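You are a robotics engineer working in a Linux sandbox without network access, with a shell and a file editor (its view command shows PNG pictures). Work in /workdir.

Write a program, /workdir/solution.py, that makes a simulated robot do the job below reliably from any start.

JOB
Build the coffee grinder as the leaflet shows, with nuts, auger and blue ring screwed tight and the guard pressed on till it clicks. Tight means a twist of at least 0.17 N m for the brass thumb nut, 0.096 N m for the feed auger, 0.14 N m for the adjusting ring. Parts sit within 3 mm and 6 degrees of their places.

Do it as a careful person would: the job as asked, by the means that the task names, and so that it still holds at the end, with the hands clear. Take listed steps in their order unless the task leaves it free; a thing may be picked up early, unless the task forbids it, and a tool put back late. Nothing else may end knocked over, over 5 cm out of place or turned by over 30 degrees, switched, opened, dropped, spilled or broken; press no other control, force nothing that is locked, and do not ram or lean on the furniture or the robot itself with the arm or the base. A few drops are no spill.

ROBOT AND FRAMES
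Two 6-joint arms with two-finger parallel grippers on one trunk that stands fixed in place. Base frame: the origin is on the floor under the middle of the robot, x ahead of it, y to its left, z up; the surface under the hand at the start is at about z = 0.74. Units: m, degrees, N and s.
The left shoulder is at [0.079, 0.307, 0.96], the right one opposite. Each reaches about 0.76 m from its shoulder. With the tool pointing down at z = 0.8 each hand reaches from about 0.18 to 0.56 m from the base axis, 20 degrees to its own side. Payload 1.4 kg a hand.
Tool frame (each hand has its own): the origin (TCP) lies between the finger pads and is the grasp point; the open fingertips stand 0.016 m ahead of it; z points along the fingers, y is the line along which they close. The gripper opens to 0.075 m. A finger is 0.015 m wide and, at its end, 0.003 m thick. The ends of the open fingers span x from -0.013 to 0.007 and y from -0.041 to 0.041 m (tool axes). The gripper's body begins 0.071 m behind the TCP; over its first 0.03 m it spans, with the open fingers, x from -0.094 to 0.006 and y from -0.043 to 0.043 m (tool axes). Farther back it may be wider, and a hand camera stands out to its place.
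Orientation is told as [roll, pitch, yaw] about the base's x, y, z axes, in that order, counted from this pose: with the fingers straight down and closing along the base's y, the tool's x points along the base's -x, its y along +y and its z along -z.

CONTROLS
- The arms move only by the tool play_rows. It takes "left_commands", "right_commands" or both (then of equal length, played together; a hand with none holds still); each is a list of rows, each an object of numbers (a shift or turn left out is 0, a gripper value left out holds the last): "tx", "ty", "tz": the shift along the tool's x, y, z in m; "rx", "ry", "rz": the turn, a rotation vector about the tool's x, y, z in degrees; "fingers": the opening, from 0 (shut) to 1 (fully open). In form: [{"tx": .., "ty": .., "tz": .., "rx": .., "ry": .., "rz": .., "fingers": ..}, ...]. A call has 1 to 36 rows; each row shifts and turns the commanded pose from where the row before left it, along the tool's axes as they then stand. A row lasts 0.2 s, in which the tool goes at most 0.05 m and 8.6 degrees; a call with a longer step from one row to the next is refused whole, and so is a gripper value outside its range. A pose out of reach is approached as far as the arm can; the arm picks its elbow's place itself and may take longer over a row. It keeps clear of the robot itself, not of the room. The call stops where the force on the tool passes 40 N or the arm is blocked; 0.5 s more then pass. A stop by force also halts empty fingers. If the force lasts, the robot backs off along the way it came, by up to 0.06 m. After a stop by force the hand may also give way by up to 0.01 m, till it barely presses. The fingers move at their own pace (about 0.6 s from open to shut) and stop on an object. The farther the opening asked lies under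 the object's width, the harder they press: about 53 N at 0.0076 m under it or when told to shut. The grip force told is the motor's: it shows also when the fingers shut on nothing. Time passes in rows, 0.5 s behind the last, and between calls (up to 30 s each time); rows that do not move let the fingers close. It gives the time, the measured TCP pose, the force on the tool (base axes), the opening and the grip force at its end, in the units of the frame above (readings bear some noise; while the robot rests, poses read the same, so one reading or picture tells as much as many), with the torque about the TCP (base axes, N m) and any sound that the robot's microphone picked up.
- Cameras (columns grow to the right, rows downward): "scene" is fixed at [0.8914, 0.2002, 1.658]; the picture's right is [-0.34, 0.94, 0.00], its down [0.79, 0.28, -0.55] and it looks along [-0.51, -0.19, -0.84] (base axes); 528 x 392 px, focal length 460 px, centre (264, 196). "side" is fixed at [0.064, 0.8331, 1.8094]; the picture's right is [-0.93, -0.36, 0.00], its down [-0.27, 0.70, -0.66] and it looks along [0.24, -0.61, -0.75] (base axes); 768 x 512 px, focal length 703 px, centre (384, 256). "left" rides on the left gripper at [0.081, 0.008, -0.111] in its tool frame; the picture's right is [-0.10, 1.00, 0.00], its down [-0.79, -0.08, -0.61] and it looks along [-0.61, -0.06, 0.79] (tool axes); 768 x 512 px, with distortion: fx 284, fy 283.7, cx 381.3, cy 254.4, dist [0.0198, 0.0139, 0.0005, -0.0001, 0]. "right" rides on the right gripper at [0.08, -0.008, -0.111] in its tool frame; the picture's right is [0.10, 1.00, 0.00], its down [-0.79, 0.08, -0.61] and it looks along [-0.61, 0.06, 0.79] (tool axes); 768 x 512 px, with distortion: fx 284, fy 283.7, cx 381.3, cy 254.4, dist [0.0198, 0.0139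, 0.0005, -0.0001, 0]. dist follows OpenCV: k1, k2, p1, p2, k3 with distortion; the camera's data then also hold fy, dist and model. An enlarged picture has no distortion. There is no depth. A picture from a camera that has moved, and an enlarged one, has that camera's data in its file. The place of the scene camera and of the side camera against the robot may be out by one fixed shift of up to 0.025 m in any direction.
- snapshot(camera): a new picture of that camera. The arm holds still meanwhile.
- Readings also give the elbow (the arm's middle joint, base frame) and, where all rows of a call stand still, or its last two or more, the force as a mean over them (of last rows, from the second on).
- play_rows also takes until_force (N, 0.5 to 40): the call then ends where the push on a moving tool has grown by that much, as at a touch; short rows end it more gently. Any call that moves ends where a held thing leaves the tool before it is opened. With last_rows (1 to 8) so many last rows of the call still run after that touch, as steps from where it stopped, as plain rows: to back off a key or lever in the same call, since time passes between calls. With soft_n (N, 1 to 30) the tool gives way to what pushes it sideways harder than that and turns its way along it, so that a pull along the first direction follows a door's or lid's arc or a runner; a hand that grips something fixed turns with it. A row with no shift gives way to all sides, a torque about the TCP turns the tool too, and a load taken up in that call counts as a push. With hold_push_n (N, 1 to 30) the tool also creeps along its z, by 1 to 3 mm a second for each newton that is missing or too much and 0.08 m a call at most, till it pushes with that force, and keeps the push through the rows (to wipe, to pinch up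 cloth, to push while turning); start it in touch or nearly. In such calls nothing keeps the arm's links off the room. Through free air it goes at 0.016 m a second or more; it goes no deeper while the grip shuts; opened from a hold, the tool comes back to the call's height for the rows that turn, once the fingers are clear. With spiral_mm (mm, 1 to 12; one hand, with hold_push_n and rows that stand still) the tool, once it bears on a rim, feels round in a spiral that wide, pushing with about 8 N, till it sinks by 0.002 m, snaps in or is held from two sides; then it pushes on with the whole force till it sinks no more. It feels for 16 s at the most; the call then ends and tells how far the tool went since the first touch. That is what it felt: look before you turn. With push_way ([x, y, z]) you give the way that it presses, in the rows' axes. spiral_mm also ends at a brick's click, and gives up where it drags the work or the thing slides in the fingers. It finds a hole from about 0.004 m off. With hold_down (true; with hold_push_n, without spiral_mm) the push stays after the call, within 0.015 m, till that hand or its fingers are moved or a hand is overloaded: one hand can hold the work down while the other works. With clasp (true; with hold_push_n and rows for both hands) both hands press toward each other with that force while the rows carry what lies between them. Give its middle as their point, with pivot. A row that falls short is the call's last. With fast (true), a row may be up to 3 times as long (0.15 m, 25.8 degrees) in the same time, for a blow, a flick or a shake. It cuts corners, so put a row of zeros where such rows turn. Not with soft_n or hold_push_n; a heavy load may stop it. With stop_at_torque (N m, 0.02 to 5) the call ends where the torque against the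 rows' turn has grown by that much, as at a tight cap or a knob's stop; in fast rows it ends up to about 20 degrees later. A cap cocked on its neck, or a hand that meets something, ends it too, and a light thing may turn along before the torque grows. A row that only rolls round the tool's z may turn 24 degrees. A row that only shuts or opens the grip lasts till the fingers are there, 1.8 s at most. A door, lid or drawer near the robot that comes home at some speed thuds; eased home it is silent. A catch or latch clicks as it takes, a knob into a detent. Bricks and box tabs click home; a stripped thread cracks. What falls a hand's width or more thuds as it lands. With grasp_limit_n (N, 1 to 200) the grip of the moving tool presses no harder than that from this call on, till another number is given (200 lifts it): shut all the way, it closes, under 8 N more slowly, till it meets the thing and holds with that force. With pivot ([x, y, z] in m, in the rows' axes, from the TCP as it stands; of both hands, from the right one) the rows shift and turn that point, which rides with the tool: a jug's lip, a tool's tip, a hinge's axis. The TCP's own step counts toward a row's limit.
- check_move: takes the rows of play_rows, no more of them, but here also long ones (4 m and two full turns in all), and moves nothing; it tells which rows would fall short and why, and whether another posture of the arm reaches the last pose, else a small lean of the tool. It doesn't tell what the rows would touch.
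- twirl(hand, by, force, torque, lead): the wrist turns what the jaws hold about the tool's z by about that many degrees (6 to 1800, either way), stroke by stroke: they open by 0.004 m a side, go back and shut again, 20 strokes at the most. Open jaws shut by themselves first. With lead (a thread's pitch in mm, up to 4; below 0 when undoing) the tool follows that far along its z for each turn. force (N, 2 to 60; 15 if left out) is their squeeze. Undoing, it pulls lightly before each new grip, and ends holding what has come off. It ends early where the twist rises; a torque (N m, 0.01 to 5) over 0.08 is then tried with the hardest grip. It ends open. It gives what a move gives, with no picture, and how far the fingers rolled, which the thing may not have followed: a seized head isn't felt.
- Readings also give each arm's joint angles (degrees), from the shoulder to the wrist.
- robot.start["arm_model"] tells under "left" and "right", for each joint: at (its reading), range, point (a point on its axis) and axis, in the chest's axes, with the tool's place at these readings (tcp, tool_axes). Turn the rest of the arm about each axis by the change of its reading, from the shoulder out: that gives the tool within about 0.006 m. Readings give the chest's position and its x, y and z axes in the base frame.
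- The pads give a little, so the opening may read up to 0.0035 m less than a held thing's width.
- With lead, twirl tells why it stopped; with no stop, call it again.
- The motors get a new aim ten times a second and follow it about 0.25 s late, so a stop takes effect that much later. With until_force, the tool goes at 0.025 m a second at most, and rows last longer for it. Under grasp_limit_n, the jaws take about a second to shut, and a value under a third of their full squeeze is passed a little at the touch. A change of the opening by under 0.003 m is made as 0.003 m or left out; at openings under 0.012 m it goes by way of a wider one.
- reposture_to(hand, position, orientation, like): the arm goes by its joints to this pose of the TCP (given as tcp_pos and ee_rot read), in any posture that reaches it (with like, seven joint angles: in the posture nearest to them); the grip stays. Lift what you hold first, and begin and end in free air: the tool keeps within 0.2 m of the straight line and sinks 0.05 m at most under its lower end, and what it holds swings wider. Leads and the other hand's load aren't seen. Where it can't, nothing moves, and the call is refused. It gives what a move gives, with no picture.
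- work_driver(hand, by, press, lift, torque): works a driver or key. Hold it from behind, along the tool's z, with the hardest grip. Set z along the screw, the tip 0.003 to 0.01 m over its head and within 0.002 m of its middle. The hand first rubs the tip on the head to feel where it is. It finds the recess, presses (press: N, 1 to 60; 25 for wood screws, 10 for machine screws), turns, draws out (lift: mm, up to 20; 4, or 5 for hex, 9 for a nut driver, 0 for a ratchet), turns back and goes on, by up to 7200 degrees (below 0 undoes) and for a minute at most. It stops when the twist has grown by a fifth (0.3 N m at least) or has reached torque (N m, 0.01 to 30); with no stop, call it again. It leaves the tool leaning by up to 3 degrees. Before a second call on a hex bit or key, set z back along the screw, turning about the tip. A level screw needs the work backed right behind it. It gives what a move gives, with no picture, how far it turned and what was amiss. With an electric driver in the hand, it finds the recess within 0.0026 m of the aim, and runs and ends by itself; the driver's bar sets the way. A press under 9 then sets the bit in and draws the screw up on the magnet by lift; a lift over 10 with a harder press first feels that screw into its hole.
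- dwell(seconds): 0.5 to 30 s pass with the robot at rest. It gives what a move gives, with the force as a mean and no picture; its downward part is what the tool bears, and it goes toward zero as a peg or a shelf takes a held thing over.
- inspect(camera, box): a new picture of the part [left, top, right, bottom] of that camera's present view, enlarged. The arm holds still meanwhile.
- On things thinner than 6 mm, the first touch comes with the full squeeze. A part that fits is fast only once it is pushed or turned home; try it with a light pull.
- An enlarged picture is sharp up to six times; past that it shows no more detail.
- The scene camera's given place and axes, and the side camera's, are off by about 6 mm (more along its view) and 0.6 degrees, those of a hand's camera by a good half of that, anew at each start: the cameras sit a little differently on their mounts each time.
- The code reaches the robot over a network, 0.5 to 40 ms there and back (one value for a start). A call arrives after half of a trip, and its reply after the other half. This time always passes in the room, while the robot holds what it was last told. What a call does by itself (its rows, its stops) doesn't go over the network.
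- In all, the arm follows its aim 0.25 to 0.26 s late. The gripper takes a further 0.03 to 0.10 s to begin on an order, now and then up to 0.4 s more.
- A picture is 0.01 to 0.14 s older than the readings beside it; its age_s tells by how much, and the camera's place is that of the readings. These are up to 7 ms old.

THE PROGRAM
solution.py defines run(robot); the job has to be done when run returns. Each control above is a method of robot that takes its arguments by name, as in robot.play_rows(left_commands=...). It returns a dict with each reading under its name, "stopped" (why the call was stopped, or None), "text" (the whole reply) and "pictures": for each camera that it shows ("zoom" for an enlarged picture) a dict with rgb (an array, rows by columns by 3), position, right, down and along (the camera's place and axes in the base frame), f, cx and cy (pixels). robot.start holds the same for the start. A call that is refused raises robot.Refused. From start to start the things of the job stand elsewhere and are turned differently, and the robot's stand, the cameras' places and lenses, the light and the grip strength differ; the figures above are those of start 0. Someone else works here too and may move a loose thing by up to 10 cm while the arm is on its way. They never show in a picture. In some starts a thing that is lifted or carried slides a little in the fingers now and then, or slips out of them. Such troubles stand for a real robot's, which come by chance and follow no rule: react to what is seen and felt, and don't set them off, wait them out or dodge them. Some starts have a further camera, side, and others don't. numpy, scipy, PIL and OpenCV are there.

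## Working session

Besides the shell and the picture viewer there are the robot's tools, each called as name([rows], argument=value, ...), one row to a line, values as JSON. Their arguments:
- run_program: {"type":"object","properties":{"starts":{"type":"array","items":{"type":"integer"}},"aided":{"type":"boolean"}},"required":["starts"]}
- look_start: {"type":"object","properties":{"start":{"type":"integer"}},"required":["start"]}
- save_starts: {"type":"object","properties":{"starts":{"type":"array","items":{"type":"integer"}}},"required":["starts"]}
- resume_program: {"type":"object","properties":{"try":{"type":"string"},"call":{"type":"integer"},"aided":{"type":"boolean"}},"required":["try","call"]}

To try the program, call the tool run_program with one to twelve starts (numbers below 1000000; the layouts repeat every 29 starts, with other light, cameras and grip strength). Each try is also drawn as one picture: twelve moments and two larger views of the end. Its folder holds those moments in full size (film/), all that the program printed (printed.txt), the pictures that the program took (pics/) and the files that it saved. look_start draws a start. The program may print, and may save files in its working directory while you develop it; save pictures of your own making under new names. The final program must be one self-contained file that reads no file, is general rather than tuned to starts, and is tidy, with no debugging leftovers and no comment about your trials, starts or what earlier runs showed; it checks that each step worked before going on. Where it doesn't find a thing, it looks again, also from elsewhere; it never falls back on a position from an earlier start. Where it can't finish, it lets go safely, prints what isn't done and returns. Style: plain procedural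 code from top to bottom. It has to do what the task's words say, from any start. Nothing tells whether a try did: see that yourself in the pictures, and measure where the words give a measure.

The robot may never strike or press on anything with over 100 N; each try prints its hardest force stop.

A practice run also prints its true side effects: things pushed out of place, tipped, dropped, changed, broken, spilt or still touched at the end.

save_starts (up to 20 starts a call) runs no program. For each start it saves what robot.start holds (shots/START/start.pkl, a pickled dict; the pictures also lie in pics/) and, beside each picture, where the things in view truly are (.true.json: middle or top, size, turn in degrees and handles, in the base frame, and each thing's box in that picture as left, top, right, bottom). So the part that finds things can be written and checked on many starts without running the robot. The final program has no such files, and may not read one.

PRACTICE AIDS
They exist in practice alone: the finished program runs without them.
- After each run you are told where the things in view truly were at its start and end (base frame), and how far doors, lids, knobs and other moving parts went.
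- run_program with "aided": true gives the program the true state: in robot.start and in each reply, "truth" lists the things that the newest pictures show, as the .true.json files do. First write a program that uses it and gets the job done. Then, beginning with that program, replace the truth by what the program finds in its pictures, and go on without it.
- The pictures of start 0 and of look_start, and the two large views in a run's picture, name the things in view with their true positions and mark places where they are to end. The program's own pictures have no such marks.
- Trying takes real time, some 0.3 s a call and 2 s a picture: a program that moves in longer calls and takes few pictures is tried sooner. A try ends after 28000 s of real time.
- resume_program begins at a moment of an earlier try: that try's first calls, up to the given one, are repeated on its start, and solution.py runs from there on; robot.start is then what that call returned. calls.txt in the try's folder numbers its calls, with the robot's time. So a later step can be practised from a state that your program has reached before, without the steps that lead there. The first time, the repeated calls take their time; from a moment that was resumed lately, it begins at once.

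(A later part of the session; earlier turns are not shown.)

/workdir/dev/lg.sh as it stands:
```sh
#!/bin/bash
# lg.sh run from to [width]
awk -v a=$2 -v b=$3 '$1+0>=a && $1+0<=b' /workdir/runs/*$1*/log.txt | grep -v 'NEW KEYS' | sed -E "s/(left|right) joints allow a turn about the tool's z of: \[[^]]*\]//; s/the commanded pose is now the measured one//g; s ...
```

```bash
cd /workdir; cat src/34_fit.py src/32_solid.py src/30_cam.py
```

```text
# ---------------------------------------------------------------- fitting solids to pictures

def slopes_of(rgb):
    """The products xx, xy and yy of the colours' slopes."""
    tone = cv2.GaussianBlur(cv2.log(np.maximum(rgb, 0) + np.float32(25)), (0, 0), 0.8)
    gx, gy = cv2.Sobel(tone, -1, 1, 0, scale=0.125), cv2.Sobel(tone, -1, 0, 1, scale=0.125)
    return cv2.merge([cv2.transform(product, np.ones((1, 3))) for product in (gx * gx, gx * gy, gy * gy)])


def patch(view, centre, radius, grain):
    """The part of a picture round centre, at grain metres a pixel, with the slopes of its colours."""
    local = (centre - view.pose[:3, 3]) @ view.pose[:3, :3]
    if local[2] < 0.45 * norm(local):
        return None
    scale, middle = norm(local) / view.f / grain, pixels_of(view, centre)
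    half = view.f * radius * norm(local) / local[2] ** 2 + 10 / scale
    low, high = np.int32(np.maximum(middle - half, 0)), np.int32(np.minimum(middle + half, view.rgb.shape[1::-1]))
    if np.any((high - low) * scale < 16):
        return None
    rgb = cv2.resize(view.rgb[low[1]:high[1], low[0]:high[0]], None, fx=scale, fy=scale,
                     interpolation=cv2.INTER_AREA if scale < 1 else cv2.INTER_CUBIC)
    part = Record(pose=view.pose, dist=view.dist, f=view.f * scale, fy=view.fy * scale, rgb=rgb, slopes=slopes_of(rgb),
                  cx=(view.cx - low[0] + 0.5) * scale - 0.5, cy=(view.cy - low[1] + 0.5) * scale - 0.5)
    free = 1 - hand_shadow(view, part) if view.opening is not None else np.ones(rgb.shape[:2], np.uint8)
    part.free = cv2.erode(free, np.ones((5, 5), np.uint8), borderValue=0)
    return part


def sample(image, pixels):
    return cv2.remap(image, pixels.astype(np.float32), None, cv2.INTER_LINEAR)


def edge_strength(slopes, nx, ny):
    xx, xy, yy = cv2.split(slopes)
    across = np.abs(xx * (nx * nx) + xy * (2 * nx * ny) + yy * (ny * ny))
    return np.maximum(np.sqrt(across) - 0.6 * np.sqrt(np.abs(xx + yy - across)), 0)


def projected_edges(part, points, ways):
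    pixels = pixels_of(part, points)
    normals = unit(pixels_of(part, points + ways * 0.1 * MM) - pixels)[:, ::-1] * [1, -1]
    return pixels, normals


def nearest_edges(part, pixels, normals, window):
    """For each pixel: how far along its normal the likeliest edge lies, and how clear that is."""
    steps = np.arange(-np.ceil(2 * window) - 1, np.ceil(2 * window) + 2)
    line = pixels[:, None] + steps[:, None] * normals[:, None]
    strength = edge_strength(sample(part.slopes, line), *np.float32(normals.T[:, :, None]))
    before, here, after = strength[:, :-2], strength[:, 1:-1], strength[:, 2:]
    offset = steps[1:-1] + 0.5 * (after - before) / np.maximum(2 * here - before - after, 1e-6)
    clear = (here > before) * (here >= after) * here ** 2 / (here ** 2 + 0.02 ** 2)
    best = np.arange(len(line)), np.argmax(clear * here ** 0.25 * np.exp(-0.5 * (offset / window) ** 2), 1)
    return np.where(clear[best] > 0, offset[best], 0), clear[best]


def fit_level(solids, pose, parts, grain, spread, cover=(), slack=0.35 * MM, windows=(3, 2.2, 1.6, 1.2, 1)):
    """Moves the solids onto the edges in the patches. Each patch may be off by a small shift of its own."""
    start, size = pose, 6 + 2 * len(parts)
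    cover = placed(cover, inverse(pose))
    lines = [outline(solids, carried(inverse(pose), part.pose[:3, 3]), 4 * grain, cover) for part in parts]
    shifts = np.array([part.shift for part in parts])
    prior = np.concatenate([spread, np.full(size - 6, slack)]) ** -2.0
    for window in windows:
        state = np.concatenate([-pose_error(start, pose), shifts.ravel()])
        normal, pull, scores = np.diag(prior), -prior * state, []
        for k, (part, (points, ways)) in enumerate(zip(parts, lines)):
            levers = points @ pose[:3, :3].T
            points = levers + pose[:3, 3] + part.pose[:3, :2] @ shifts[k]
            pixels, normals = projected_edges(part, points, ways @ pose[:3, :3].T)
            seen = sample(part.free, pixels[None])[0] > 0 if len(pixels) else []
            if not np.any(seen):
                continue
            offset, clear = nearest_edges(part, pixels[seen], normals[seen], window)
            local = (points[seen] - part.pose[:3, 3]) @ part.pose[:3, :3]
            slope = np.column_stack([normals[seen], -(normals[seen] * local[:, :2]).sum(1) / local[:, 2]])
            slope *= part.f / local[:, 2:]
            way = slope @ part.pose[:3, :3].T
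            rows = np.zeros((len(way), size))
            rows[:, :3], rows[:, 3:6], rows[:, 6 + 2 * k:8 + 2 * k] = way, cross(levers[seen], way), slope[:, :2]
            weight = clear / (1 + (offset / window) ** 2) ** 2 / (2 * window) ** 2
            normal += rows.T * weight @ rows
            pull += rows.T @ (weight * offset)
            scores.append(clear * np.exp(-0.5 * offset ** 2))
        step = np.linalg.solve(normal, pull)
        pose, shifts = shifted(turned(pose, step[3:6], pose[:3, 3]), step[:3]), shifts + step[6:].reshape(-1, 2)
    counts = np.array([len(score) for score in scores] + [0])
    means = np.array([score.sum() / (len(score) + 3) for score in scores] + [0])
    weights = counts ** 0.3 + 1e-9
    return Record(pose=pose, score=np.average(np.sqrt(means), weights=weights) ** 2, count=counts.sum(), shifts=shifts)


def fit(solids, pose, views, radius, grains, spread, cover=(), slack=0.35 * MM, shifts=()):
    shifts = dict(shifts)
    found = Record(pose=pose, score=0.0, count=0, shifts=shifts)
    for grain in grains:
        parts = {k: patch(view, found.pose[:3, 3], radius, grain * MM) for k, view in enumerate(views)}
        parts = {k: part for k, part in parts.items() if part}
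        for k, part in parts.items():
            part.shift = shifts.get(k, np.zeros(2))
        if parts:
            found = fit_level(solids, found.pose, list(parts.values()), grain * MM, spread, cover, slack)
            shifts = found.shifts = dict(zip(parts, found.shifts))
    return found


# ---------------------------------------------------------------- solids and their edges (sizes in mm)

def tube(radius, bore, low, high, top=None, at=(0, 0, 0), spin=0, lying=False, edges="tbis"):
    """edges names those worth looking for: top, bottom, inner top, under side of the bore, sides."""
    axes = turn(UP * spin * DEG) @ turn([0, 90 * DEG * lying, 0])
    return Record(pose=frame(axes, turn(UP * spin * DEG) @ at * MM), shape="round", radius=radius * MM,
                  top=(top or radius) * MM, bore=bore * MM, low=low * MM, high=high * MM, edges=edges, squash=1)


def block(x, y, z, spin=0, edges="tbs"):
    box = np.array([x, y, z], float) * MM
    half = (box[:, 1] - box[:, 0]) / 2
    return Record(pose=frame(turn(UP * spin * DEG)) @ frame(None, box.mean(1)), shape="box", half=half,
                  low=-half[2], high=half[2], edges=edges)


def wire(a, b):
    a, b = np.array(a), np.array(b)
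    return altered(tube(0.001, 0, 0, norm(b - a), edges="s"), pose=frame(turn(swing(UP, b - a)), a * MM))


def coil(radius, thickness, low, high, pitch):
    return Record(pose=np.eye(4), shape="coil", radius=radius * MM, half=thickness / 2 * MM, low=low * MM,
                  high=high * MM, pitch=pitch * MM)


def hoop(radius, thickness, height):
    return coil(radius, thickness, height, height + 0.01, 0.01)


def bevelled(radius, bore, low, high, bevel, edges="tbs"):
    """A tube whose top edge is chamfered."""
    return [tube(radius, bore, low, high - bevel, edges=edges), tube(radius, bore, high - bevel, high, top=radius - bevel, edges="ti")]


def coil_line(solid, spacing):
    z = np.arange(solid.low, solid.high, solid.pitch * spacing / (2 * np.pi * solid.radius))
    cos, sin = np.cos(2 * np.pi * z / solid.pitch), np.sin(2 * np.pi * z / solid.pitch)
    return (np.column_stack([solid.radius * cos, solid.radius * sin, z]),
            unit(np.column_stack([-sin, cos, 0 * z + solid.pitch / (2 * np.pi * solid.radius)])))


def gripper(pose, opening):
    return Record(pose=pose, shape="gripper", opening=float(opening))


def gripper_gap(x, y, z, opening):
    back, side = TIP - z, np.abs(y) - opening / 2
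    thick = 2 * MM + 0.17 * back + 0.28 * np.maximum(back - 28 * MM, 0)
    finger = np.max([-back, back - 75 * MM, -side, side - thick, x - 6.5 * MM, -0.73 * (x + 6 * MM + 0.93 * back)], 0)
    body = np.max([z + 55 * MM, x - 7 * MM, -94 * MM - x, np.abs(y) - 48 * MM], 0)
    camera = np.sqrt((x - 87 * MM) ** 2 + y * y + (z + 120 * MM) ** 2) - 32 * MM
    return np.minimum(np.minimum(finger, body), camera)


def gripper_corners(opening):
    side = opening / MM / 2
    half = [(6.5, side + 2, 15.5), (-6, side + 2, 15.5), (-32, side + 7, -12), (-71, side + 27, -55),
            (7, side + 27, -55), (-94, 48, -55), (-94, 48, -100), (100, 22, -95), (118, 15, -115), (72, 22, -90)]
    return np.concatenate([half, np.array(half) * [1, -1, 1]]) * MM


def placed(solids, pose):
    return [altered(solid, pose=pose @ solid.pose) for solid in solids]


def clearance(solids, points):
    """About how far the points lie outside the solids."""
    rows = np.ones((4, np.size(points) // 3), np.float32)
    rows[:3] = np.reshape(points, (-1, 3)).T
    gap = np.full(rows.shape[1], np.inf, np.float32)
    for solid in solids:
        x, y, z = np.float32(inverse(solid.pose)[:3]) @ rows
        if solid.shape == "gripper":
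            gap = np.minimum(gap, gripper_gap(x, y, z, solid.opening))
            continue
        if solid.shape == "coil":
            wound = z - wrap(z - np.arctan2(y, x) * (solid.pitch / 2 / np.pi), solid.pitch)
            gap = np.minimum(gap, np.hypot(np.hypot(x, y) - solid.radius, z - wound.clip(solid.low, solid.high)) - solid.half)
            continue
        if solid.shape == "round":
            out, radius = np.sqrt(x * x + y * y / solid.squash ** 2), solid.radius
            if solid.top != radius:
                radius = radius + (solid.top - radius) * np.clip((z - solid.low) / (solid.high - solid.low), 0, 1)
            beside = np.maximum(out - radius, solid.bore - out) if solid.bore else out - radius
        else:
            beside = np.maximum(np.abs(x) - float(solid.half[0]), np.abs(y) - float(solid.half[1]))
        gap = np.minimum(gap, np.maximum(beside, np.maximum(float(solid.low) - z, z - float(solid.high))))
    return gap.reshape(np.shape(points)[:-1])


def stretch(a, b, spacing):
    a, b = np.array(a, float), np.array(b, float)
    count = max(1, round(norm(b - a) / spacing))
    return np.stack([a + (np.arange(count)[:, None] + 0.5) / count * (b - a), np.tile(unit(b - a), (count, 1))], 1)


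def circle(radius, height, spacing):
    angles = np.linspace(0, 2 * np.pi, max(8, round(2 * np.pi * radius / spacing)), endpoint=False)
    cos, sin, zero = np.cos(angles), np.sin(angles), 0 * angles
    return np.array([[radius * cos, radius * sin, zero + height], [-sin, cos, zero]]).transpose(2, 0, 1)


def solid_edges(solid, eye, spacing):
    found = []
    if solid.shape == "coil":
        points, ways = coil_line(solid, spacing)
        aside = unit(cross(ways, eye - points)) * solid.half
        found = [np.stack([points + side * aside, ways], 1) for side in (-1, 1)]
    elif solid.shape == "round":
        for key, radius, height in (("t", solid.top, solid.high), ("b", solid.radius, solid.low),
                                    ("i", solid.bore, solid.high), ("u", solid.bore, solid.low)):
            if key in solid.edges and radius:
                found.append(circle(radius, height, spacing))
        seen = solid.radius + (solid.top - solid.radius) * (eye[2] - solid.low) / (solid.high - solid.low)
        if "s" in solid.edges and abs(seen) < np.hypot(eye[0], eye[1]):
            for side in (-1, 1):
                way = level(heading(eye) + side * np.arccos(seen / np.hypot(eye[0], eye[1])))
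                found.append(stretch(way * solid.radius + UP * solid.low, way * solid.top + UP * solid.high, spacing))
        found = [edge * [1, solid.squash, 1] for edge in found]
    else:
        corners = np.array([[1, 1, 1], [-1, 1, 1], [-1, -1, 1], [1, -1, 1]]) * solid.half
        for a, b in zip(corners, np.roll(corners, 1, 0)):
            under = [1, 1, -1]
            for key, ends in (("t", (a, b)), ("b", (a * under, b * under)), ("s", (a, a * under))):
                if key in solid.edges:
                    found.append(stretch(*ends, spacing))
    return np.concatenate(found + [np.zeros((0, 2, 3))])


def skin(solid):
    """Points all over a solid's walls and top."""
    rings, step = [], 3.5 * MM
    if solid.shape == "coil":
        points = coil_line(solid, step)[0]
        return points + unit(points * [1, 1, 0]) * solid.half
    for share in np.linspace(0, 1, 2 + int((solid.high - solid.low) / (9 * MM))):
        z = solid.low + share * (solid.high - solid.low)
        if solid.shape == "round":
            radii = [solid.radius + share * (solid.top - solid.radius), solid.bore]
            if share == 1:
                radii += list(np.arange(solid.bore + step, solid.top - step / 2, step))
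            rings += [circle(radius, z, step) for radius in radii if radius]
        else:
            corners = np.array([[1, 1, 0], [-1, 1, 0], [-1, -1, 0], [1, -1, 0]]) * solid.half + UP * z
            rings += [stretch(a, b, step) for a, b in zip(corners, np.roll(corners, 1, 0))]
            if share == 1:
                rings += [stretch((-solid.half[0], y, z), (solid.half[0], y, z), step)
                          for y in np.arange(step - solid.half[1], solid.half[1] - step / 2, step)]
    return np.concatenate(rings)[:, 0]


def outline(solids, eye, spacing, cover=()):
    """Points and directions of the edges that can be seen from eye."""
    found = []
    for solid in solids:
        edges = solid_edges(solid, (eye - solid.pose[:3, 3]) @ solid.pose[:3, :3], spacing) @ solid.pose[:3, :3].T
        edges[:, 0] += solid.pose[:3, 3]
        found.append(edges)
    edges = np.concatenate(found)
    reach = 0.2 if cover else min(0.1, norm(np.ptp(edges[:, 0], axis=0)))
    steps = np.cumsum(0.6 + 12 * np.linspace(0, 1, 44) ** 2) * MM
    sight = eye - edges[:, :1]
    rays = edges[:, :1] + unit(sight) * np.minimum(steps[steps < reach], np.sqrt(dot(sight, sight)) - 0.05)[..., None]
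    edges = edges[clearance([*solids, *cover], rays).min(1) > -0.2 * MM]
    return edges[:, 0], edges[:, 1]

# ---------------------------------------------------------------- pictures

def make_view(arm, picture):
    track_joints(arm, told_camera(picture) @ inverse(arm.told_mount), arm.joints, 0.015 * DEG)
    hand = hand_pose(arm)
    return Record(arm=arm, rgb=picture["rgb"], f=picture["f"], fy=picture.get("fy", picture["f"]),
                  cx=picture["cx"], cy=picture["cy"], dist=np.array(picture.get("dist", np.zeros(5)), float),
                  joints=arm.joints - arm.play, hand=hand, pose=hand @ arm.mount, opening=arm.opening)


def camera_rays(view, pixels):
    lens = np.array([[view.f, 0, view.cx], [0, view.fy, view.cy], [0, 0, 1]])
    flat = cv2.undistortPoints(np.array(pixels, float).reshape(-1, 1, 2), lens, view.dist)[:, 0]
    return np.hstack([flat, np.ones((len(flat), 1))])


def pixels_of(view, points):
    x, y, depth = view.pose[:3, :3].T @ (np.reshape(points, (-1, 3)) - view.pose[:3, 3]).T
    depth = np.maximum(depth, 1e-3)
    x, y = x / depth, y / depth
    if view.dist.any():
        k1, k2, p1, p2 = view.dist[:4]
        r = np.minimum(x * x + y * y, 4.0)
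        gain = 1 + r * (k1 + r * k2)
        x, y = x * gain + 2 * p1 * x * y + p2 * (r + 2 * x * x), y * gain + p1 * (r + 2 * y * y) + 2 * p2 * x * y
    return np.stack([view.cx + view.f * x, view.cy + view.fy * y], -1).reshape(*np.shape(points)[:-1], 2)


def look(arm):
    return make_view(arm, job.robot.snapshot(camera=arm.name)["pictures"][arm.name])


def look_at(arm, points, border=12):
    """An enlarged picture that holds the given points."""
    pixels = pixels_of(altered(arm.lens, pose=hand_pose(arm) @ arm.mount), points)
    low, high = pixels.min(0) - border, pixels.max(0) + border
    half = np.array([1.5, 1.0]) * np.clip(np.max((high - low) / [3.0, 2.0]), 43, 255)
    middle = np.clip((low + high) / 2, half, [768, 512] - half)
    box = np.rint(np.concatenate([middle - half, middle + half])).astype(int).tolist()
    return make_view(arm, job.robot.inspect(camera=arm.name, box=box)["pictures"]["zoom"])


def hand_shadow(view, part):
    """The pixels of a picture, or of a part of it, that the view's own gripper covers."""
    finger = np.array([(6, 0, 16), (6, 2, 16), (-6, 0, 16), (-6, 2, 16), (6.5, 7, -12), (-32, 0, -12), (7, 0, -12),
                       (7, 29, -60), (-85, 3, -55), (-85, 29, -55), (7, 3, -60)]) * MM + [0, view.opening / 2, 0]
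    body = np.array([(x, y, z) for x in (-94, 9) for y in (-52, 0, 52) for z in (-52, -85)]) * MM
    mask = np.zeros(part.rgb.shape[:2], np.uint8)
    for points in (finger[:7], finger[4:], finger[:7] * [1, -1, 1], finger[4:] * [1, -1, 1], body):
        cv2.fillConvexPoly(mask, cv2.convexHull(np.int32(pixels_of(part, carried(view.hand, points)))), 1)
    return mask
```

```bash
cd /workdir; dev/lg.sh 031_start182 590 1010 170 | grep -v "^[0-9]* settle" | head -90
```

```text
592 study feed auger 0.16 moved [ 3.4 -0.3 0.9] at [655.6 -96.9 749.5] tilt 90
634 SEARCH feed auger finger guard [ 499 -272 760] t0 r0.77; burr carrier [ 531 -157 758] t0 r0.64; adjusting ring [ 439 -125 756] t0 r0.83; hopper gasket [ 406 -224 754]
638 study feed auger 0.63 moved [0.8 0.2 0.9] at [293.3 238.3 749.3] tilt 90
638 take feed auger l c4.0 [l-5 r-2 y4]->[l-5 r0 y104] stop 0 w18 g[-13. 0 9.] to [316 234 767]
647 shut F [-0.2 -0.5 0.7] T [0.05 0 0.01] open 17.1 grip 16
654 let go at z 16.7 F [-0.3 0.9 4.6] T [ 0.08 -0.01 0.03] open 17.1 grip 17
660 study feed auger 0.54 moved [0 0.7 0.1] at [315. 237.2 757.4] tilt 90
660 take feed auger l c14.0 [l-35 r0 y103]->[l45 r0 y0] stop 0 w18 g[11. 0 18.] to [406 -46 760]
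668 shut F [0.3 1. 1.5] T [ 0.03 0.01 -0.01] open 17.1 grip 17
677 let go at z 3.3 F [ 0.1 -0.5 1.3] T [ 0 0.01 -0.05] open 17.1 grip 17
684 study feed auger 0.70 moved [-1.1 2.6 0 ] at [412.6 -51.9 751.1] tilt 180
684 take feed auger r c17.4 [l44 r0 y3]->[l-29 r0 y-123] stop 0 w18 g[-9. 0 3.] to [ 340 -112 768]
692 shut F [-0.1 0 -0.2] T [-0.02 0 -0.01] open 17.1 grip 16
699 let go at z 20.2 F [ 0 -1.3 3. ] T [-0.05 0.01 -0.01] open 17.1 grip 17
705 study feed auger 0.54 moved [ 0 -4.1 -0.6] at [ 340 -112.2 756.7] tilt 90
705 take feed auger r c10.1 [l-24 r1 y56]->[l65 r0 y1] stop 0 w18 g[12. 0 16.] to [446 46 824]
712 shut F [0.5 1.7 1.8] T [ 0.03 -0.01 -0.01] open 16.8 grip 16
718 held 0.58 views [0.6 0.68] grasp change [0.8 0.3 0.6] [ 0.62 2.51 -0.44] base [ 0.2 1.1 -0.4] tilt 0.5 spin -0.0
723 sink 12.4 went [-0.5 0.3 -5.6] F [-4.5 -2.9 5.7] T [-0.1 0.08 0.01] open 16.8 grip 16
726 held 0.50 views [0.6 0.69] grasp change [-0.4 -0.2 0.7] [ 0.42 -0.99 -0.62] base [0.4 0.2 0.2] tilt 0.1 spin -0.1
726 entered False [ 1.6 2.7 10.7] entry 10.7
729 held 0.58 views [0.61 0.69] grasp change [ 0.4 0.1 -1.3] [0.44 3.27 0.59] base [ 0.1 -0.1 0.8] tilt 0.1 spin -0.0
740 sink 12.7 went [-0.8 -0.2 -6.5] F [-3.5 -2. 4.7] T [-0.1 0.09 -0.01] open 16.8 grip 16
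743 held 0.52 views [0.62 0.7 ] grasp change [ 0.1 -0.2 0.7] [-0.26 -1.74 0.11] base [ 0.2 0 -0.3] tilt 0.1 spin 0.1
743 entered False [ 1.7 2.3 10.8] entry 10.7
746 held 0.60 views [0.61 0.69] grasp change [-0.1 0.1 -0.6] [ 0.45 1.5 -0.52] base [0 -0.1 0.6] tilt 0.1 spin -0.0
757 sink 11.7 went [-0.2 0.6 -6.6] F [-4.2 -3.3 5.8] T [-0.04 0.05 0.02] open 16.8 grip 16
760 held 0.51 views [0.6 0.69] grasp change [-0.5 0.1 1.4] [-0.08 -2.92 0.39] base [ 0.1 -0.4 -0.7] tilt 0.1 spin -0.1
760 entered False [ 1.5 2.9 10.2] entry 10.7
763 held 0.44 views [0.61 0.68] grasp change [0.3 0.2 1.2] [-0.35 -3.76 1.45] base [-0.2 0.1 1.2] tilt 0.0 spin -0.0
769 sink 12.0 went [-0.3 0.6 -7.9] F [-3. -0.8 3.6] T [-0.06 0.06 -0.02] open 16.8 grip 17
772 held 0.50 views [0.6 0.69] grasp change [-0.2 -0.1 -1.3] [ 0.44 2.88 -1.38] base [ 0.4 -0.4 -1.1] tilt 0.0 spin -0.0
772 entered False [ 1.5 3.1 10.3] entry 10.7
775 held 0.60 views [0.61 0.69] grasp change [ 0.7 -0.2 -1.6] [ 0.45 4.14 -0.16] base [0.1 0.2 0.7] tilt 0.1 spin 0.1
786 sink 13.7 went [ 0.4 1. -8.5] F [-3. -1.4 4.6] T [-0.02 0.05 -0.05] open 16.8 grip 16
789 held 0.51 views [0.62 0.69] grasp change [-0.4 0 1.3] [-0.14 -3.08 0.32] base [ 0.1 -0.2 -0.8] tilt 0.1 spin -0.1
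789 entered False [ 1.4 2.7 10.3] entry 10.7
792 held 0.61 views [0.61 0.69] grasp change [ 0.4 0 -1.3] [ 0.46 3.14 -0.24] base [-0.2 0.2 0.8] tilt 0.1 spin 0.0
803 sink 11.9 went [ 1.2 2. -5.8] F [-0.9 0.5 2.3] T [0.02 0.03 0.02] open 16.8 grip 16
806 held 0.60 views [0.59 0.69] grasp change [-0.1 0 0.1] [ 0.43 -0.1 0.36] base [-0.3 0.2 -1. ] tilt 0.0 spin 0.1
806 entered False [ 4.7 6.4 11.2] entry 10.7
807 FAILED the feed auger doesn't go onto its place @ enter<put_on<fit_part
814 let go at z 16.3 F [-0.4 -0.8 1.9] T [ 0.01 0 -0.05] open 16.8 grip 16
820 study feed auger 0.53 moved [ 2.5 -0.1 -0.5] at [ 339. -112.9 756.9] tilt 90
820 take feed auger r c16.0 [l-30 r1 y-121]->[l45 r0 y0] stop 0 w18 g[11. 0 17.] to [405 -56 760]
828 shut F [-0.1 -1.3 -0.1] T [-0.01 0.02 0.03] open 17.1 grip 17
835 let go at z 1.8 F [-0.3 -0.2 1.7] T [-0.02 -0.01 -0.02] open 17.1 grip 17
841 study feed auger 0.69 moved [-1.7 -1.1 0 ] at [413.4 -51.4 751.1] tilt 180
841 take feed auger r c17.6 [l44 r0 y-3]->[l-29 r0 y-123] stop 0 w18 g[-9. 0 3.] to [ 340 -112 768]
849 shut F [0.2 0.2 1.3] T [ 0.03 0.04 -0.01] open 17.1 grip 18
856 let go at z 22.2 F [-1.7 -2.6 3.7] T [-0.06 0.08 0 ] open 17.1 grip 17
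862 study feed auger 0.51 moved [-0.5 -4.4 -0.8] at [ 338.3 -112.1 756.5] tilt 90
862 take feed auger r c16.2 [l-29 r2 y-119]->[l45 r0 y0] stop 0 w18 g[11. 0 19.] to [404 -57 761]
869 shut F [-0.5 0.4 0.3] T [-0.01 0.06 0.03] open 17.1 grip 16
876 let go at z 1.9 F [-1.2 -0.6 2.2] T [ 0.01 0.01 -0.01] open 17.1 grip 17
882 study feed auger 0.72 moved [-2.5 -1.8 0 ] at [411.7 -52.7 751.1] tilt 180
882 take feed auger r c17.2 [l44 r0 y5]->[l-29 r0 y-123] stop 0 w18 g[-9. 0 3.] to [ 340 -112 768]
889 shut F [0.5 0.2 0.5] T [-0.05 -0.01 -0.02] open 17.4 grip 16
898 let go at z 23.1 F [-0.7 -0.8 2.3] T [0.01 0 0.02] open 17.4 grip 16
904 study feed auger 0.54 moved [-1.9 -4.3 0 ] at [ 338.3 -111.1 757.4] tilt 90
904 take feed auger r c12.4 [l-25 r-2 y-122]->[l64 r0 y1] stop 0 w18 g[12. 0 16.] to [447 47 824]
912 shut F [ 0.2 0.7 -0.2] T [-0.02 -0.03 0.04] open 18.2 grip 17
917 held 0.40 views [0.59 0.68] grasp change [-3.3 0.5 0.5] [ 0.26 -3.57 -0.71] base [-0.8 0 -0.8] tilt 0.1 spin 0.1
922 sink 11.7 went [ 3. 2.5 -3.8] F [-1.6 0.2 1.4] T [ 0.01 0 -0.01] open 18.2 grip 18
925 held 0.45 views [0.62 0.69] grasp change [-0.7 0.3 0.8] [ 0.11 -1.59 0.09] base [ 0.5 0 1. ] tilt 0.1 spin -0.1
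925 entered False [ 4.9 5.7 11.6] entry 10.7
928 held 0.52 views [0.61 0.69] grasp change [ 0.6 0.3 -0.9] [0.2 0.33 0.14] base [0.2 0.2 0.5] tilt 0.1 spin 0.0
933 sink 13.0 went [ 2.5 2.1 -5.9] F [-1.3 0.4 1.5] T [ 0 0.03 -0.01] open 18.2 grip 17
936 held 0.48 views [0.6 0.7] grasp change [-0.4 0.1 0.7] [-0.01 -0.09 0.77] base [-0.3 -0.3 -0.6] tilt 0.1 spin 0.2
936 entered False [ 5.1 4.8 11.6] entry 10.7
939 held 0.48 views [0.61 0.68] grasp change [-0.1 0 0 ] [ 0.38 -0.13 -0.22] base [0.3 0.3 1.1] tilt 0.1 spin -0.1
944 sink 12.7 went [ 1.7 2. -6.3] F [-0.7 -0.7 2.6] T [-0.01 0.02 0.02] open 18.2 grip 17
947 held 0.48 views [0.62 0.69] grasp change [ 0.5 -0.1 -0.5] [0.07 1.55 0.1 ] base [-0.3 0 -1.2] tilt 0.1 spin 0.1
947 entered False [ 2.2 2.4 11.7] entry 10.7
950 held 0.47 views [0.6 0.68] grasp change [-0.7 0.2 0.9] [ 0.18 -1.5 0.68] base [-0.2 0 0.5] tilt 0.0 spin 0.1
955 sink 13.0 went [ 2.2 1.8 -6.1] F [-0.6 -0.9 2.2] T [-0.02 0.01 -0.01] open 18.2 grip 17
958 held 0.47 views [0.61 0.7 ] grasp change [-0.1 -0.3 -3. ] [ 0.46 5.44 -0.81] base [ 0.2 0.2 -0.3] tilt 0.1 spin 0.0
958 entered False [ 3.8 2.9 13.2] entry 10.7
961 held 0.41 views [0.61 0.68] grasp change [ 0.5 -0.3 0 ] [ 0.42 2.57 -1.1 ] base [-0.1 0 0.6] tilt 0.0 spin -0.1
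972 sink 11.3 went [ 3.5 2.6 -3.8] F [-0.8 -1. 3.3] T [-0.02 0.01 0.02] open 18.2 grip 17
975 held 0.50 views [0.6 0.69] grasp change [ 0.1 -0.3 -0.3] [ 0.17 0.04 -0.53] base [ 0.2 -0.2 -0.6] tilt 0.0 spin -0.1
975 entered False [ 3.6 2.4 12.8] entry 10.7
978 held 0.46 views [0.61 0.69] grasp change [ 0.2 -0.1 -0.1] [0.1 0.44 0.09] base [0.1 0.2 0.9] tilt 0.0 spin 0.0
989 sink 11.2 went [ 3.4 2.9 -5.3] F [ 0.9 -0.3 1.8] T [-0.03 0.01 -0.04] open 18.2 grip 17
992 held 0.44 views [0.59 0.7 ] grasp change [-0.2 -0.2 0.1] [ 0.34 -0.15 -0.54] base [-0.2 0.1 -0.9] tilt 0.1 spin 0.1
992 entered False [ 7.7 6.8 11.9] entry 10.7
993 FAILED the feed auger doesn't go onto its place @ enter<put_on<fit_part
1000 let go at z 17.0 F [-0.2 -0.8 4.3] T [-0.05 0.01 -0.04] open 18.2 grip 17
1006 study feed auger 0.56 moved [-4.5 2.7 0.3] at [ 335. -108.7 757.6] tilt 90
1006 take feed auger r c12.7 [l-34 r-1 y52]->[l45 r0 y0] stop 0 w18 g[11. 0 20.] to [404 -57 761]
```

```bash
cd /workdir; cat src/25_move.py; cat dev/devkit.py | head -150
```

```text
# ---------------------------------------------------------------- moving

def take_readings(reply):
    for arm in job.arms:
        axes = Rotation.from_euler("xyz", reply[arm.name + "_ee_rot"], degrees=True).as_matrix() @ TOOL_DOWN
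        angles = np.radians(reply[arm.name + "_joint angles"])[JOINTS]
        track_joints(arm, frame(axes, reply[arm.name + "_tcp_pos"]), angles, 0.04 * DEG)
        arm.opening = reply[arm.name + "_opening"]
        arm.force = np.array(reply[arm.name + "_wrist_force"])
        arm.torque = np.array(reply[arm.name + "_torque"])
    job.clicked |= any(sound in str(reply.get("heard")) for sound in ("snap", "click"))
    job.reply = reply


def anchor(arm):
    """Rows are steps from the last command, so after a stop that command is set afresh to where the arm stands."""
    for _ in range(2):
        arm.aim, arm.push = arm.joints.copy(), np.zeros(3)
        pose = inverse(arm.stand) @ chain(arm, arm.aim)[0]
        angles = Rotation.from_matrix(pose[:3, :3] @ TOOL_DOWN).as_euler("xyz", degrees=True)
        try:
            take_readings(job.robot.reposture_to(hand=arm.name, position=pose[:3, 3].tolist(), orientation=angles.tolist(),
                                                 like=np.insert(arm.aim / DEG, 2, 0).tolist()))
        except job.robot.Refused:
            return
        if not job.reply["stopped"]:
            return


def send(arm, aims, opening=None, pace=1, may_stop=False, **options):
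    """Plays motor aims as rows. Tells whether they were stopped, which is a mishap unless may_stop is set."""
    rows, pose = [], chain(arm, arm.aim)[0]
    for aim in aims:
        goal = chain(arm, aim)[0]
        step = inverse(pose) @ goal
        count = int(max(norm(step[:3, 3]) / 0.048, norm(turn_vector(step[:3, :3])) / (8.4 * DEG)) / pace) + 1
        for later in [between(pose, goal, k / count) for k in range(1, count + 1)]:
            step, pose = inverse(pose) @ later, later
            values = np.concatenate([step[:3, 3], turn_vector(step[:3, :3]) / DEG])
            rows.append(dict(zip(("tx", "ty", "tz", "rx", "ry", "rz"), values.tolist())))
    if opening is not None:
        rows[0]["fingers"] = float(np.clip(opening / OPEN, 0, 1))
    if pace > 1:
        options["fast"] = True
        rows += [{"tx": 0.0}] * 2
    for first in range(0, len(rows), 36):
        reply = job.robot.play_rows(**{arm.name + "_commands": rows[first:first + 36]}, **options)
        take_readings(reply)
        if reply["stopped"] or "out of reach" in reply["text"]:
            arm.wariness += 8 * MM * ("robot's body" in reply["text"])
            for each in job.arms:
                anchor(each)
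            if may_stop:
                return True
            raise Failed("the %s arm stopped: %s" % (arm.name, reply["stopped"] or "out of reach"))
    arm.aim = aims[-1].copy()
    return False


def set_fingers(arm, opening, force=200):
    send(arm, [arm.aim], opening, grasp_limit_n=force)


def follow(arm, path, opening=None, push=0 * UP, learn=False, pace=1, **options):
    """Moves through true joint angles. Each aim leads by what friction takes, and by what the push (N) needs."""
    now = true_joints(arm)
    path = np.array([now, *path])
    poses = np.array([chain(arm, joints)[0] for joints in path])
    lengths = [max(norm(step[:3]) / 0.03, norm(step[3:]) / (5.5 * DEG), 1e-6) / pace
               for step in map(pose_error, poses[1:], poses[:-1])]
    marks = np.concatenate([[0], np.cumsum(lengths)])
    share = np.linspace(0, 1, int(marks[-1]) + 4)[1:]
    path = np.array([np.interp(share * share * (3 - 2 * share) * marks[-1], marks, column) for column in path.T]).T
    aims, last, way = [], now, np.zeros(6)
    for k, joints in enumerate(path):
        coming = path[min(k + 2, len(path) - 1)] - last
        way = np.where(np.abs(coming) > 0.5 * LEAST, np.sign(coming), way)
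        last = np.where(way != 0, joints, last)
        lead = np.select([way < 0, way > 0], [-arm.lag[0] - PLAY, arm.lag[1] + PLAY], arm.play + (arm.lag[1] - arm.lag[0]) / 2)
        aim = motor_joints(arm, last) + lead
        pose, points, axes = chain(arm, joints)
        force = arm.push + (push - arm.push) * min((k + 1) / 3, 1)
        aims.append(aim + jacobian(carried(pose, UP * TIP), points, axes)[:3].T @ force / STIFFNESS)
    arm.push = push
    stopped = send(arm, aims, opening, pace, **options)
    if learn:
        went, ways = true_joints(arm) - now, np.array([[-1], [1]])
        seen = ways * (arm.aim - arm.joints) + 0.2 * DEG * (np.abs(went) < 0.3 * LEAST)
        rate = 0.5 if np.abs(went).max() < 3 * DEG else 0.15
        arm.lag = np.clip(arm.lag + rate * (way == ways) * np.clip(seen - arm.lag, -LAG, LAG), 0.2 * LAG, 2.2 * LAG)
    return stopped


def nearest_joints(arm, poses):
    return np.clip(postures(arm, np.array(poses))[0], *(arm.range + [1.5 * DEG, -1.5 * DEG]).T + arm.offset)


def joint_path(arm, poses):
    if postures(arm, np.array(poses))[1].min() < -5 * DEG:
        raise Failed("a move is out of the %s arm's reach" % arm.name)
    return nearest_joints(arm, poses)


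def glide(arm, goal, **options):
    """A straight move."""
    start = hand_pose(arm)
    return follow(arm, joint_path(arm, [between(start, goal, share) for share in (0.25, 0.5, 0.75, 1)]), **options)


def settle(arm, goal, point, weight, tries=5):
    """Nudges as few joints as will do until the tool stands at goal. The error that counts is weight times the
    shift of point (tool axes) and the turn; it is to get below 1."""
    choices = (np.arange(1, 64)[:, None] >> np.arange(6)) & 1 > 0
    for attempt in range(tries + 1):
        now = true_joints(arm)
        pose, points, axes = chain(arm, now)
        error = weight @ pose_error(goal @ frame(None, point), pose @ frame(None, point))
        if norm(error) < 1 or attempt == tries:
            return norm(error)
        slope, options = weight @ jacobian(carried(pose, point), points, axes), []
        for moving in choices:
            step = np.zeros(6)
            some = slope[:, moving]
            step[moving] = np.linalg.solve(some.T @ some + np.eye(moving.sum()) / (4 * DEG) ** 2, some.T @ error)
            step = np.sign(step) * np.maximum(np.abs(step), LEAST)
            options.append((norm(error - slope @ step) ** 2 + ((slope * SCATTER * moving) ** 2).sum(), step))
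        follow(arm, [now + min(options, key=lambda option: option[0])[1]], learn=True)


def tolerance(level_mm, height_mm, tilt, spin):
    return np.diag(1 / np.array([level_mm * MM, level_mm * MM, height_mm * MM, tilt * DEG, tilt * DEG, spin * DEG]))


import re, pickle, time, sys, os, glob, json, functools, traceback
np.set_printoptions(precision=2,suppress=True,linewidth=170)
KINDS={k.name:k for k in [TRAY,BASE,PEG,REST]+LEAFLET}
def start_number(): return int(os.getcwd().split('start')[-1].split('_')[0])
TRUE=[]
class Proxy:
    def __init__(s,robot,calls=0): s.r=robot;s.keys=set();s.calls=calls;s.Refused=robot.Refused;s.start=robot.start
    def __getattr__(s,name):
        def call(**k):
            out=getattr(s.r,name)(**k);s.calls+=1
            if out.get('truth'): TRUE[:]=out['truth']
            if 'clock' in out:
                odd=[l for l in out['text'].split('\n') if not any(l.startswith(w) for w in ('clock','left_','right_','chest'))and l.strip()]
                keys=set(out)-s.keys;s.keys|=keys
                if keys: say('NEW KEYS',{k:out[k] for k in keys if k not in ('pictures','truth','text')})
                shapes={re.sub(r'[-0-9.]+','#',l) for l in odd}-s.keys;s.keys|=shapes
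                if out['stopped'] or shapes or any(w in out['text'] for w in ('click','thud','crack','reach','sound')): say('  !!',out['stopped'],*[l[:300] for l in odd])
            return out
        return call
T0=time.time()
LOGF=open('log.txt','w') if 'start' in os.getcwd() else sys.stdout
def say(*a):
    if not hasattr(job,'reply'): return
    if any(w in str(a[0]) for w in ('FAILED','GAVE','cpu','SEARCH')) and LOGF is not sys.stdout: print(job.robot.calls,*[str(x)[:100] for x in a[:4]])
    print('%d t%.0f r%.0f'%(job.robot.calls,job.reply['clock'],time.time()-T0),*a,flush=True,file=LOGF)
class Pk(pickle.Pickler):
    def persistent_id(s,o):
        if isinstance(o,Record) and KINDS.get(getattr(o,'name',0)) is o: return ('kind',o.name)
        if isinstance(o,Proxy) or (isinstance(o,np.ndarray) and o.ndim>=2 and o.shape[:2]==(512,768)): return ('none',0)
    def reducer_override(s,o):
        return (dict,(),None,None,iter([('__rec',1),*vars(o).items()])) if isinstance(o,Record) else NotImplemented
class Un(pickle.Unpickler):
    def persistent_load(s,p): return KINDS[p[1]] if p[0]=='kind' else None
def revive(o,memo):
    if id(o) in memo: return memo[id(o)]
    if isinstance(o,dict) and o.get('__rec'):
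        r=memo[id(o)]=Record();vars(r).update({k:revive(v,memo) for k,v in o.items() if k!='__rec'});return r
    if isinstance(o,(list,tuple)): return type(o)(revive(v,memo) for v in o)
    if isinstance(o,dict): return {k:revive(v,memo) for k,v in o.items()}
    return o
def thaw(f): raw=Un(f).load();return revive(raw,{})
def checkpoint(tag=''):
    job.reply={k:v for k,v in job.reply.items() if k!='pictures'}
    with open('ck%d.pkl'%job.robot.calls,'wb') as f: Pk(f).dump(job)
    say('CHECKPOINT',tag)
def upgrade():
    for o,d in [(job,dict(tours=1,clicked=False,base_lost=False,clutter=np.zeros((0,3))))]+[(a,dict(push=np.zeros(3),width=0.0,wariness=0.0)) for a in job.arms]+[(i,dict(rating=0.5)) for i in job.things]:
        for k,v in d.items(): vars(o).setdefault(k,v)
    if hasattr(job,'fittings'): return
    job.boards.sort(key=lambda b:b.pose[1,3]);job.lost=[];job.tours=1;job.random=np.random.default_rng(1)
    job.fittings=[thing(k,b.pose@frame(None,np.array([x,y,8])*MM)) for b,f in zip(job.boards,BOARD_FITTINGS) for k,x,y in f]
    for a in job.arms: a.lag=LAG.copy()
def restore(robot,run,call):
    vars(job).update(vars(thaw(open(f'/workdir/runs/{run}/ck{call}.pkl','rb'))));job.robot=Proxy(robot,call)
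    upgrade()
    for a in job.arms: a.lag=a.lag if a.lag.ndim==2 else LAG.copy();anchor(a)
def mm(v): return np.round(np.asarray(v)/MM,1)
def rel(P,Q):
    e=inverse(Q)@P;return '%s tilt %.1f spin %.1f'%(mm(e[:3,3]),slant(e)/DEG,heading(e[:,0])/DEG)
def describe(P):
    if P is None: return 'NONE'
    f=lambda T:'l%d r%d y%d'%(np.arcsin(-T[2,0])/DEG,np.arcsin(T[2,1])/DEG,wrap(heading(-T[:,0])-bearing(P.arm,T[:3,3]))/DEG)
    return '%s c%.1f [%s]->[%s] stop %.0f w%.0f g%s'%(P.arm.name[0],P.cost,f(P.pick),f(P.place),P.stop/MM,P.width/MM,np.round(P.grasp[:3,3]/MM))
def state(a): return 'F %s T %s open %.1f grip %.0f'%(a.force,a.torque,a.opening/MM,job.reply[a.name+'_grip_force'])
def wrap_log(name,after,before=None):
    f=globals()[name]
    @functools.wraps(f)
    def g(*a,**k):
        b=before(*a,**k) if before else None
        out=f(*a,**k);after(out,b,*a,**k);return out
    globals()[name]=g
def draw(view,groups,size=384):
    im=(255*(view.rgb/255.)**0.7).astype(np.uint8)
    for solids,cover,col in groups:
        p,w=outline(solids,view.pose[:3,3],1.2*MM,cover)
        for q in pixels_of(view,p): cv2.circle(im,tuple(np.int32(np.clip(q,-5000,5000)*16)),20,col,-1,cv2.LINE_AA,4)
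    return im
RECENT=[]
def _view(out,b,*a,**k):
    out.call=job.robot.calls;RECENT.append(out);del RECENT[:-3]
wrap_log('make_view',_view)
def snap(tag,n,item,pose,others=True):
    views=RECENT[-n:];own=placed(item.kind.solids,pose);rest=solids_of([i for i in built() if i is not item]) if others else []
    hands=[gripper(hand_pose(a),a.opening) for a in job.arms] if others else []
    ims=[draw(v,[(own,rest+hands,(255,0,0))]+([(rest,own+hands,(0,255,255))] if rest else [])) for v in views]
    os.makedirs('ov',exist_ok=True);name='ov/%03d_%s_%s'%(job.robot.calls,tag,item.kind.name.replace(' ','')[-8:])
    cv2.imwrite(name+'.jpg',np.hstack(ims)[...,::-1],[1,88])
    with open(name+'.pkl','wb') as f: Pk(f).dump(Record(png=[cv2.imencode('.jpg',v.rgb,[1,97,cv2.IMWRITE_JPEG_SAMPLING_FACTOR,cv2.IMWRITE_JPEG_SAMPLING_FACTOR_444])[1] for v in views],views=views,item=item,pose=pose,things=job.things,arms=job.arms,boards=job.boards,base=job.base))
def _study(out,b,item): say('study',item.kind.name,'%.2f'%out,'moved',mm(centre_of(item)-b),'at',mm(centre_of(item)),'tilt %.0f'%(slant(item.pose)/DEG));snap('study',2,item,item.pose,False)
wrap_log('study',_study,lambda item:centre_of(item))
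def _held(out,b,arm,*a):
    it=arm.held;say(' held %.2f'%out,'views',np.array([v.score for v in RECENT[-2:]]),'grasp change',mm(it.grasp[:3,3]-b[0][:3,3]),turn_vector(it.grasp[:3,:3]@b[0][:3,:3].T)/DEG,'base',rel(job.base.pose,b[1]));snap('held',2,it,hand_pose(arm)@it.grasp)
wrap_log('sight_held',_held,lambda arm,*a:(arm.held.grasp.copy(),job.base.pose.copy()))
def _seated(out,b,arm,item,*a):
    s=min(item.kind.seats,key=lambda s:norm((s-item.seat)[:3,3]));say(' seated',item.kind.name,'h %.1f sc %.2f'%(out[0]/MM,out[1]),np.array([v.score for v in RECENT[-2:]]),rel(item.seat,s),true_rel(item));snap('seat',2,item,item.pose)
wrap_log('sight_seated',_seated)
def _settle(out,b,arm,goal,point,*a,**k):
    e=pose_error(goal@frame(None,point),hand_pose(arm)@frame(None,point));say('  settle %d moves'%(job.robot.calls-b[0]),'from',mm(b[1][:3]),'to %.1f'%out,mm(e[:3]),e[3:]/DEG)
wrap_log('settle',_settle,lambda arm,goal,point,*a,**k:(job.robot.calls,pose_error(goal@frame(None,point),hand_pose(arm)@frame(None,point))))
def _sink(out,b,arm,point,depth,*a,**k): say('  sink',mm(depth),'went',mm(carried(hand_pose(arm),point)-b),state(arm))
wrap_log('sink',_sink,lambda arm,point,*a,**k:carried(hand_pose(arm),point))
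wrap_log('set_fingers',lambda out,b,arm,o,*a,**k: o==0 and say('  shut',state(arm)))
wrap_log('take',lambda *a:0,lambda item,way:say('take',item.kind.name,describe(way),'to',np.int32(way.place[:3,3]/MM)))
wrap_log('on_pin',lambda out,b,arm:say('  on pin',out,[round(norm((chain(arm,m[4])[0]-chain(arm,MOVES[b][2][1])[0])[:2,3])/MM,1) for m in MOVES[b:]]),lambda arm:len(MOVES))
MOVES=[]
def _send(out,b,arm,aims,*a,**k): MOVES.append((job.robot.calls,arm.name,b,arm.aim.copy(),arm.joints.copy(),arm.force,arm.torque,arm.opening,arm.held and arm.held.kind.name))
wrap_log('send',_send,lambda arm,*a,**k:(arm.aim.copy(),arm.joints.copy()))
def finish(): pickle.dump(MOVES,open('moves.pkl','wb'))
def _survey(out,b):
    for a in job.arms: say(a.name,a.offset/DEG,turn_vector(a.stand[:3,:3])/DEG,'lag',(a.lag/DEG).ravel())
    say(*['%s %s t%d r%.2f;'%(i.kind.name,np.int32(centre_of(i)/MM),slant(i.pose)/DEG,getattr(i,'rating',0)) for i in job.things])
wrap_log('survey',_survey)

def true_rel(item,pose=None):
    B=[t for t in TRUE if t['name']==BASE.name];T=[t for t in TRUE if t['name']==item.kind.name]
    if not B or not T: return ''
    b=frame(turn(UP*B[0]['yaw']*DEG),[*B[0]['centre'][:2],TABLE]);own=carried(inverse(job.base.pose),carried(item.pose if pose is None else pose,item.kind.middle))
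    t=min(T,key=lambda t:norm(carried(inverse(b),t['centre'])-own));c=carried(inverse(b),t['centre'])
    return '| TRUE %s z %.0f-%.0f tilt %s yaw %.0f'%(mm(c[:2]),*(np.array(t['foot_top_z'])-TABLE)/MM,t['tilt'],wrap((t['yaw']-B[0]['yaw'])*DEG)/DEG)
def _follow(out,b,arm,path,*a,**k):
    if 'stop_at_torque' in k: say('  stroke',out,state(arm),'%.0f'%((arm.joints[5]-b)/DEG))
wrap_log('follow',_follow,lambda arm,*a,**k:arm.joints[5])
wrap_log('tighten',lambda out,b,arm,*a:say('  tighten',out,'steps',[(round((m[3]-m[4])[5]/DEG,1),float(m[6][2])) for m in MOVES[b+1:-2]]),lambda *a:len(MOVES))
wrap_log('let_go',lambda out,b,arm,*a:say('  let go at z %.1f'%((out.pose[2,3]-job.base.pose[2,3])/MM),b),lambda arm,*a:state(arm))

def _entered(out,b,arm,n): say('  entered',out,mm((hand_pose(arm)@arm.held.grasp-seat_of(arm.held.kind,n))[:3,3]),'entry',mm(arm.held.kind.entry))
wrap_log('has_entered',_entered)
def _glide(out,b,arm,goal,*a,**k):
    if 'push' in k: e=pose_error(hand_pose(arm),goal);say('  push',k['push'],state(arm),'off',mm(e[:3]),e[3:]/DEG,'z',mm(hand_pose(arm)[2,3]-TABLE))
wrap_log('glide',_glide)
wrap_log('stroke_plan',lambda o,b,item,low: say('screw %s %s run %d lean %d'%(item.kind.name,o.arm.name[0],len(o.poses)*5,180-slant(o.poses[0])/DEG)))
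wrap_log('press_plan',lambda o,b,item,*a: say('press %s %s lean %d'%(item.kind.name,o[0].name[0],180-slant(o[1])/DEG)))
wrap_log('base_goal',lambda o,b: say('base %s goal %s'%(mm(job.base.pose[:2,3]),None if o[0] is None else (mm(o[0][:2]),mm(beside_boards(o[0]))))))
def _sb(out,b): say('study base',mm(job.base.pose[:3,3]),'%.0f'%(heading(job.base.pose[:,0])/DEG),rel(job.base.pose,b));snap('base',2,job.base,job.base.pose,False)
wrap_log('study_base',_sb,lambda:job.base.pose.copy())
wrap_log('search',lambda o,b,k:say('SEARCH',k.name,*['%s %s t%d r%.2f;'%(i.kind.name,np.int32(centre_of(i)/MM),slant(i.pose)/DEG,getattr(i,'rating',0)) for i in loose()]))
wrap_log('fit_part',lambda o,b,kind,n:checkpoint(kind.name+' cpu %.0f'%time.process_time()))
wrap_log('survey',lambda o,b:checkpoint('survey cpu %.0f'%time.process_time()))
wrap_log('bring_base',lambda o,b:checkpoint('base'))
class Timeout(BaseException): pass
LIMIT=9e9
def traced(name):
    f=globals()[name]
    def g(*a):
        if time.time()-T0>LIMIT: raise Timeout()
        try: return f(*a)
        except Failed as e: say('FAILED',e,'@','<'.join(x.name for x in traceback.extract_tb(e.__traceback__)[::-1] if x.name!='g'));raise
        except Exception: traceback.print_exc(file=LOGF);raise
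    globals()[name]=g
```

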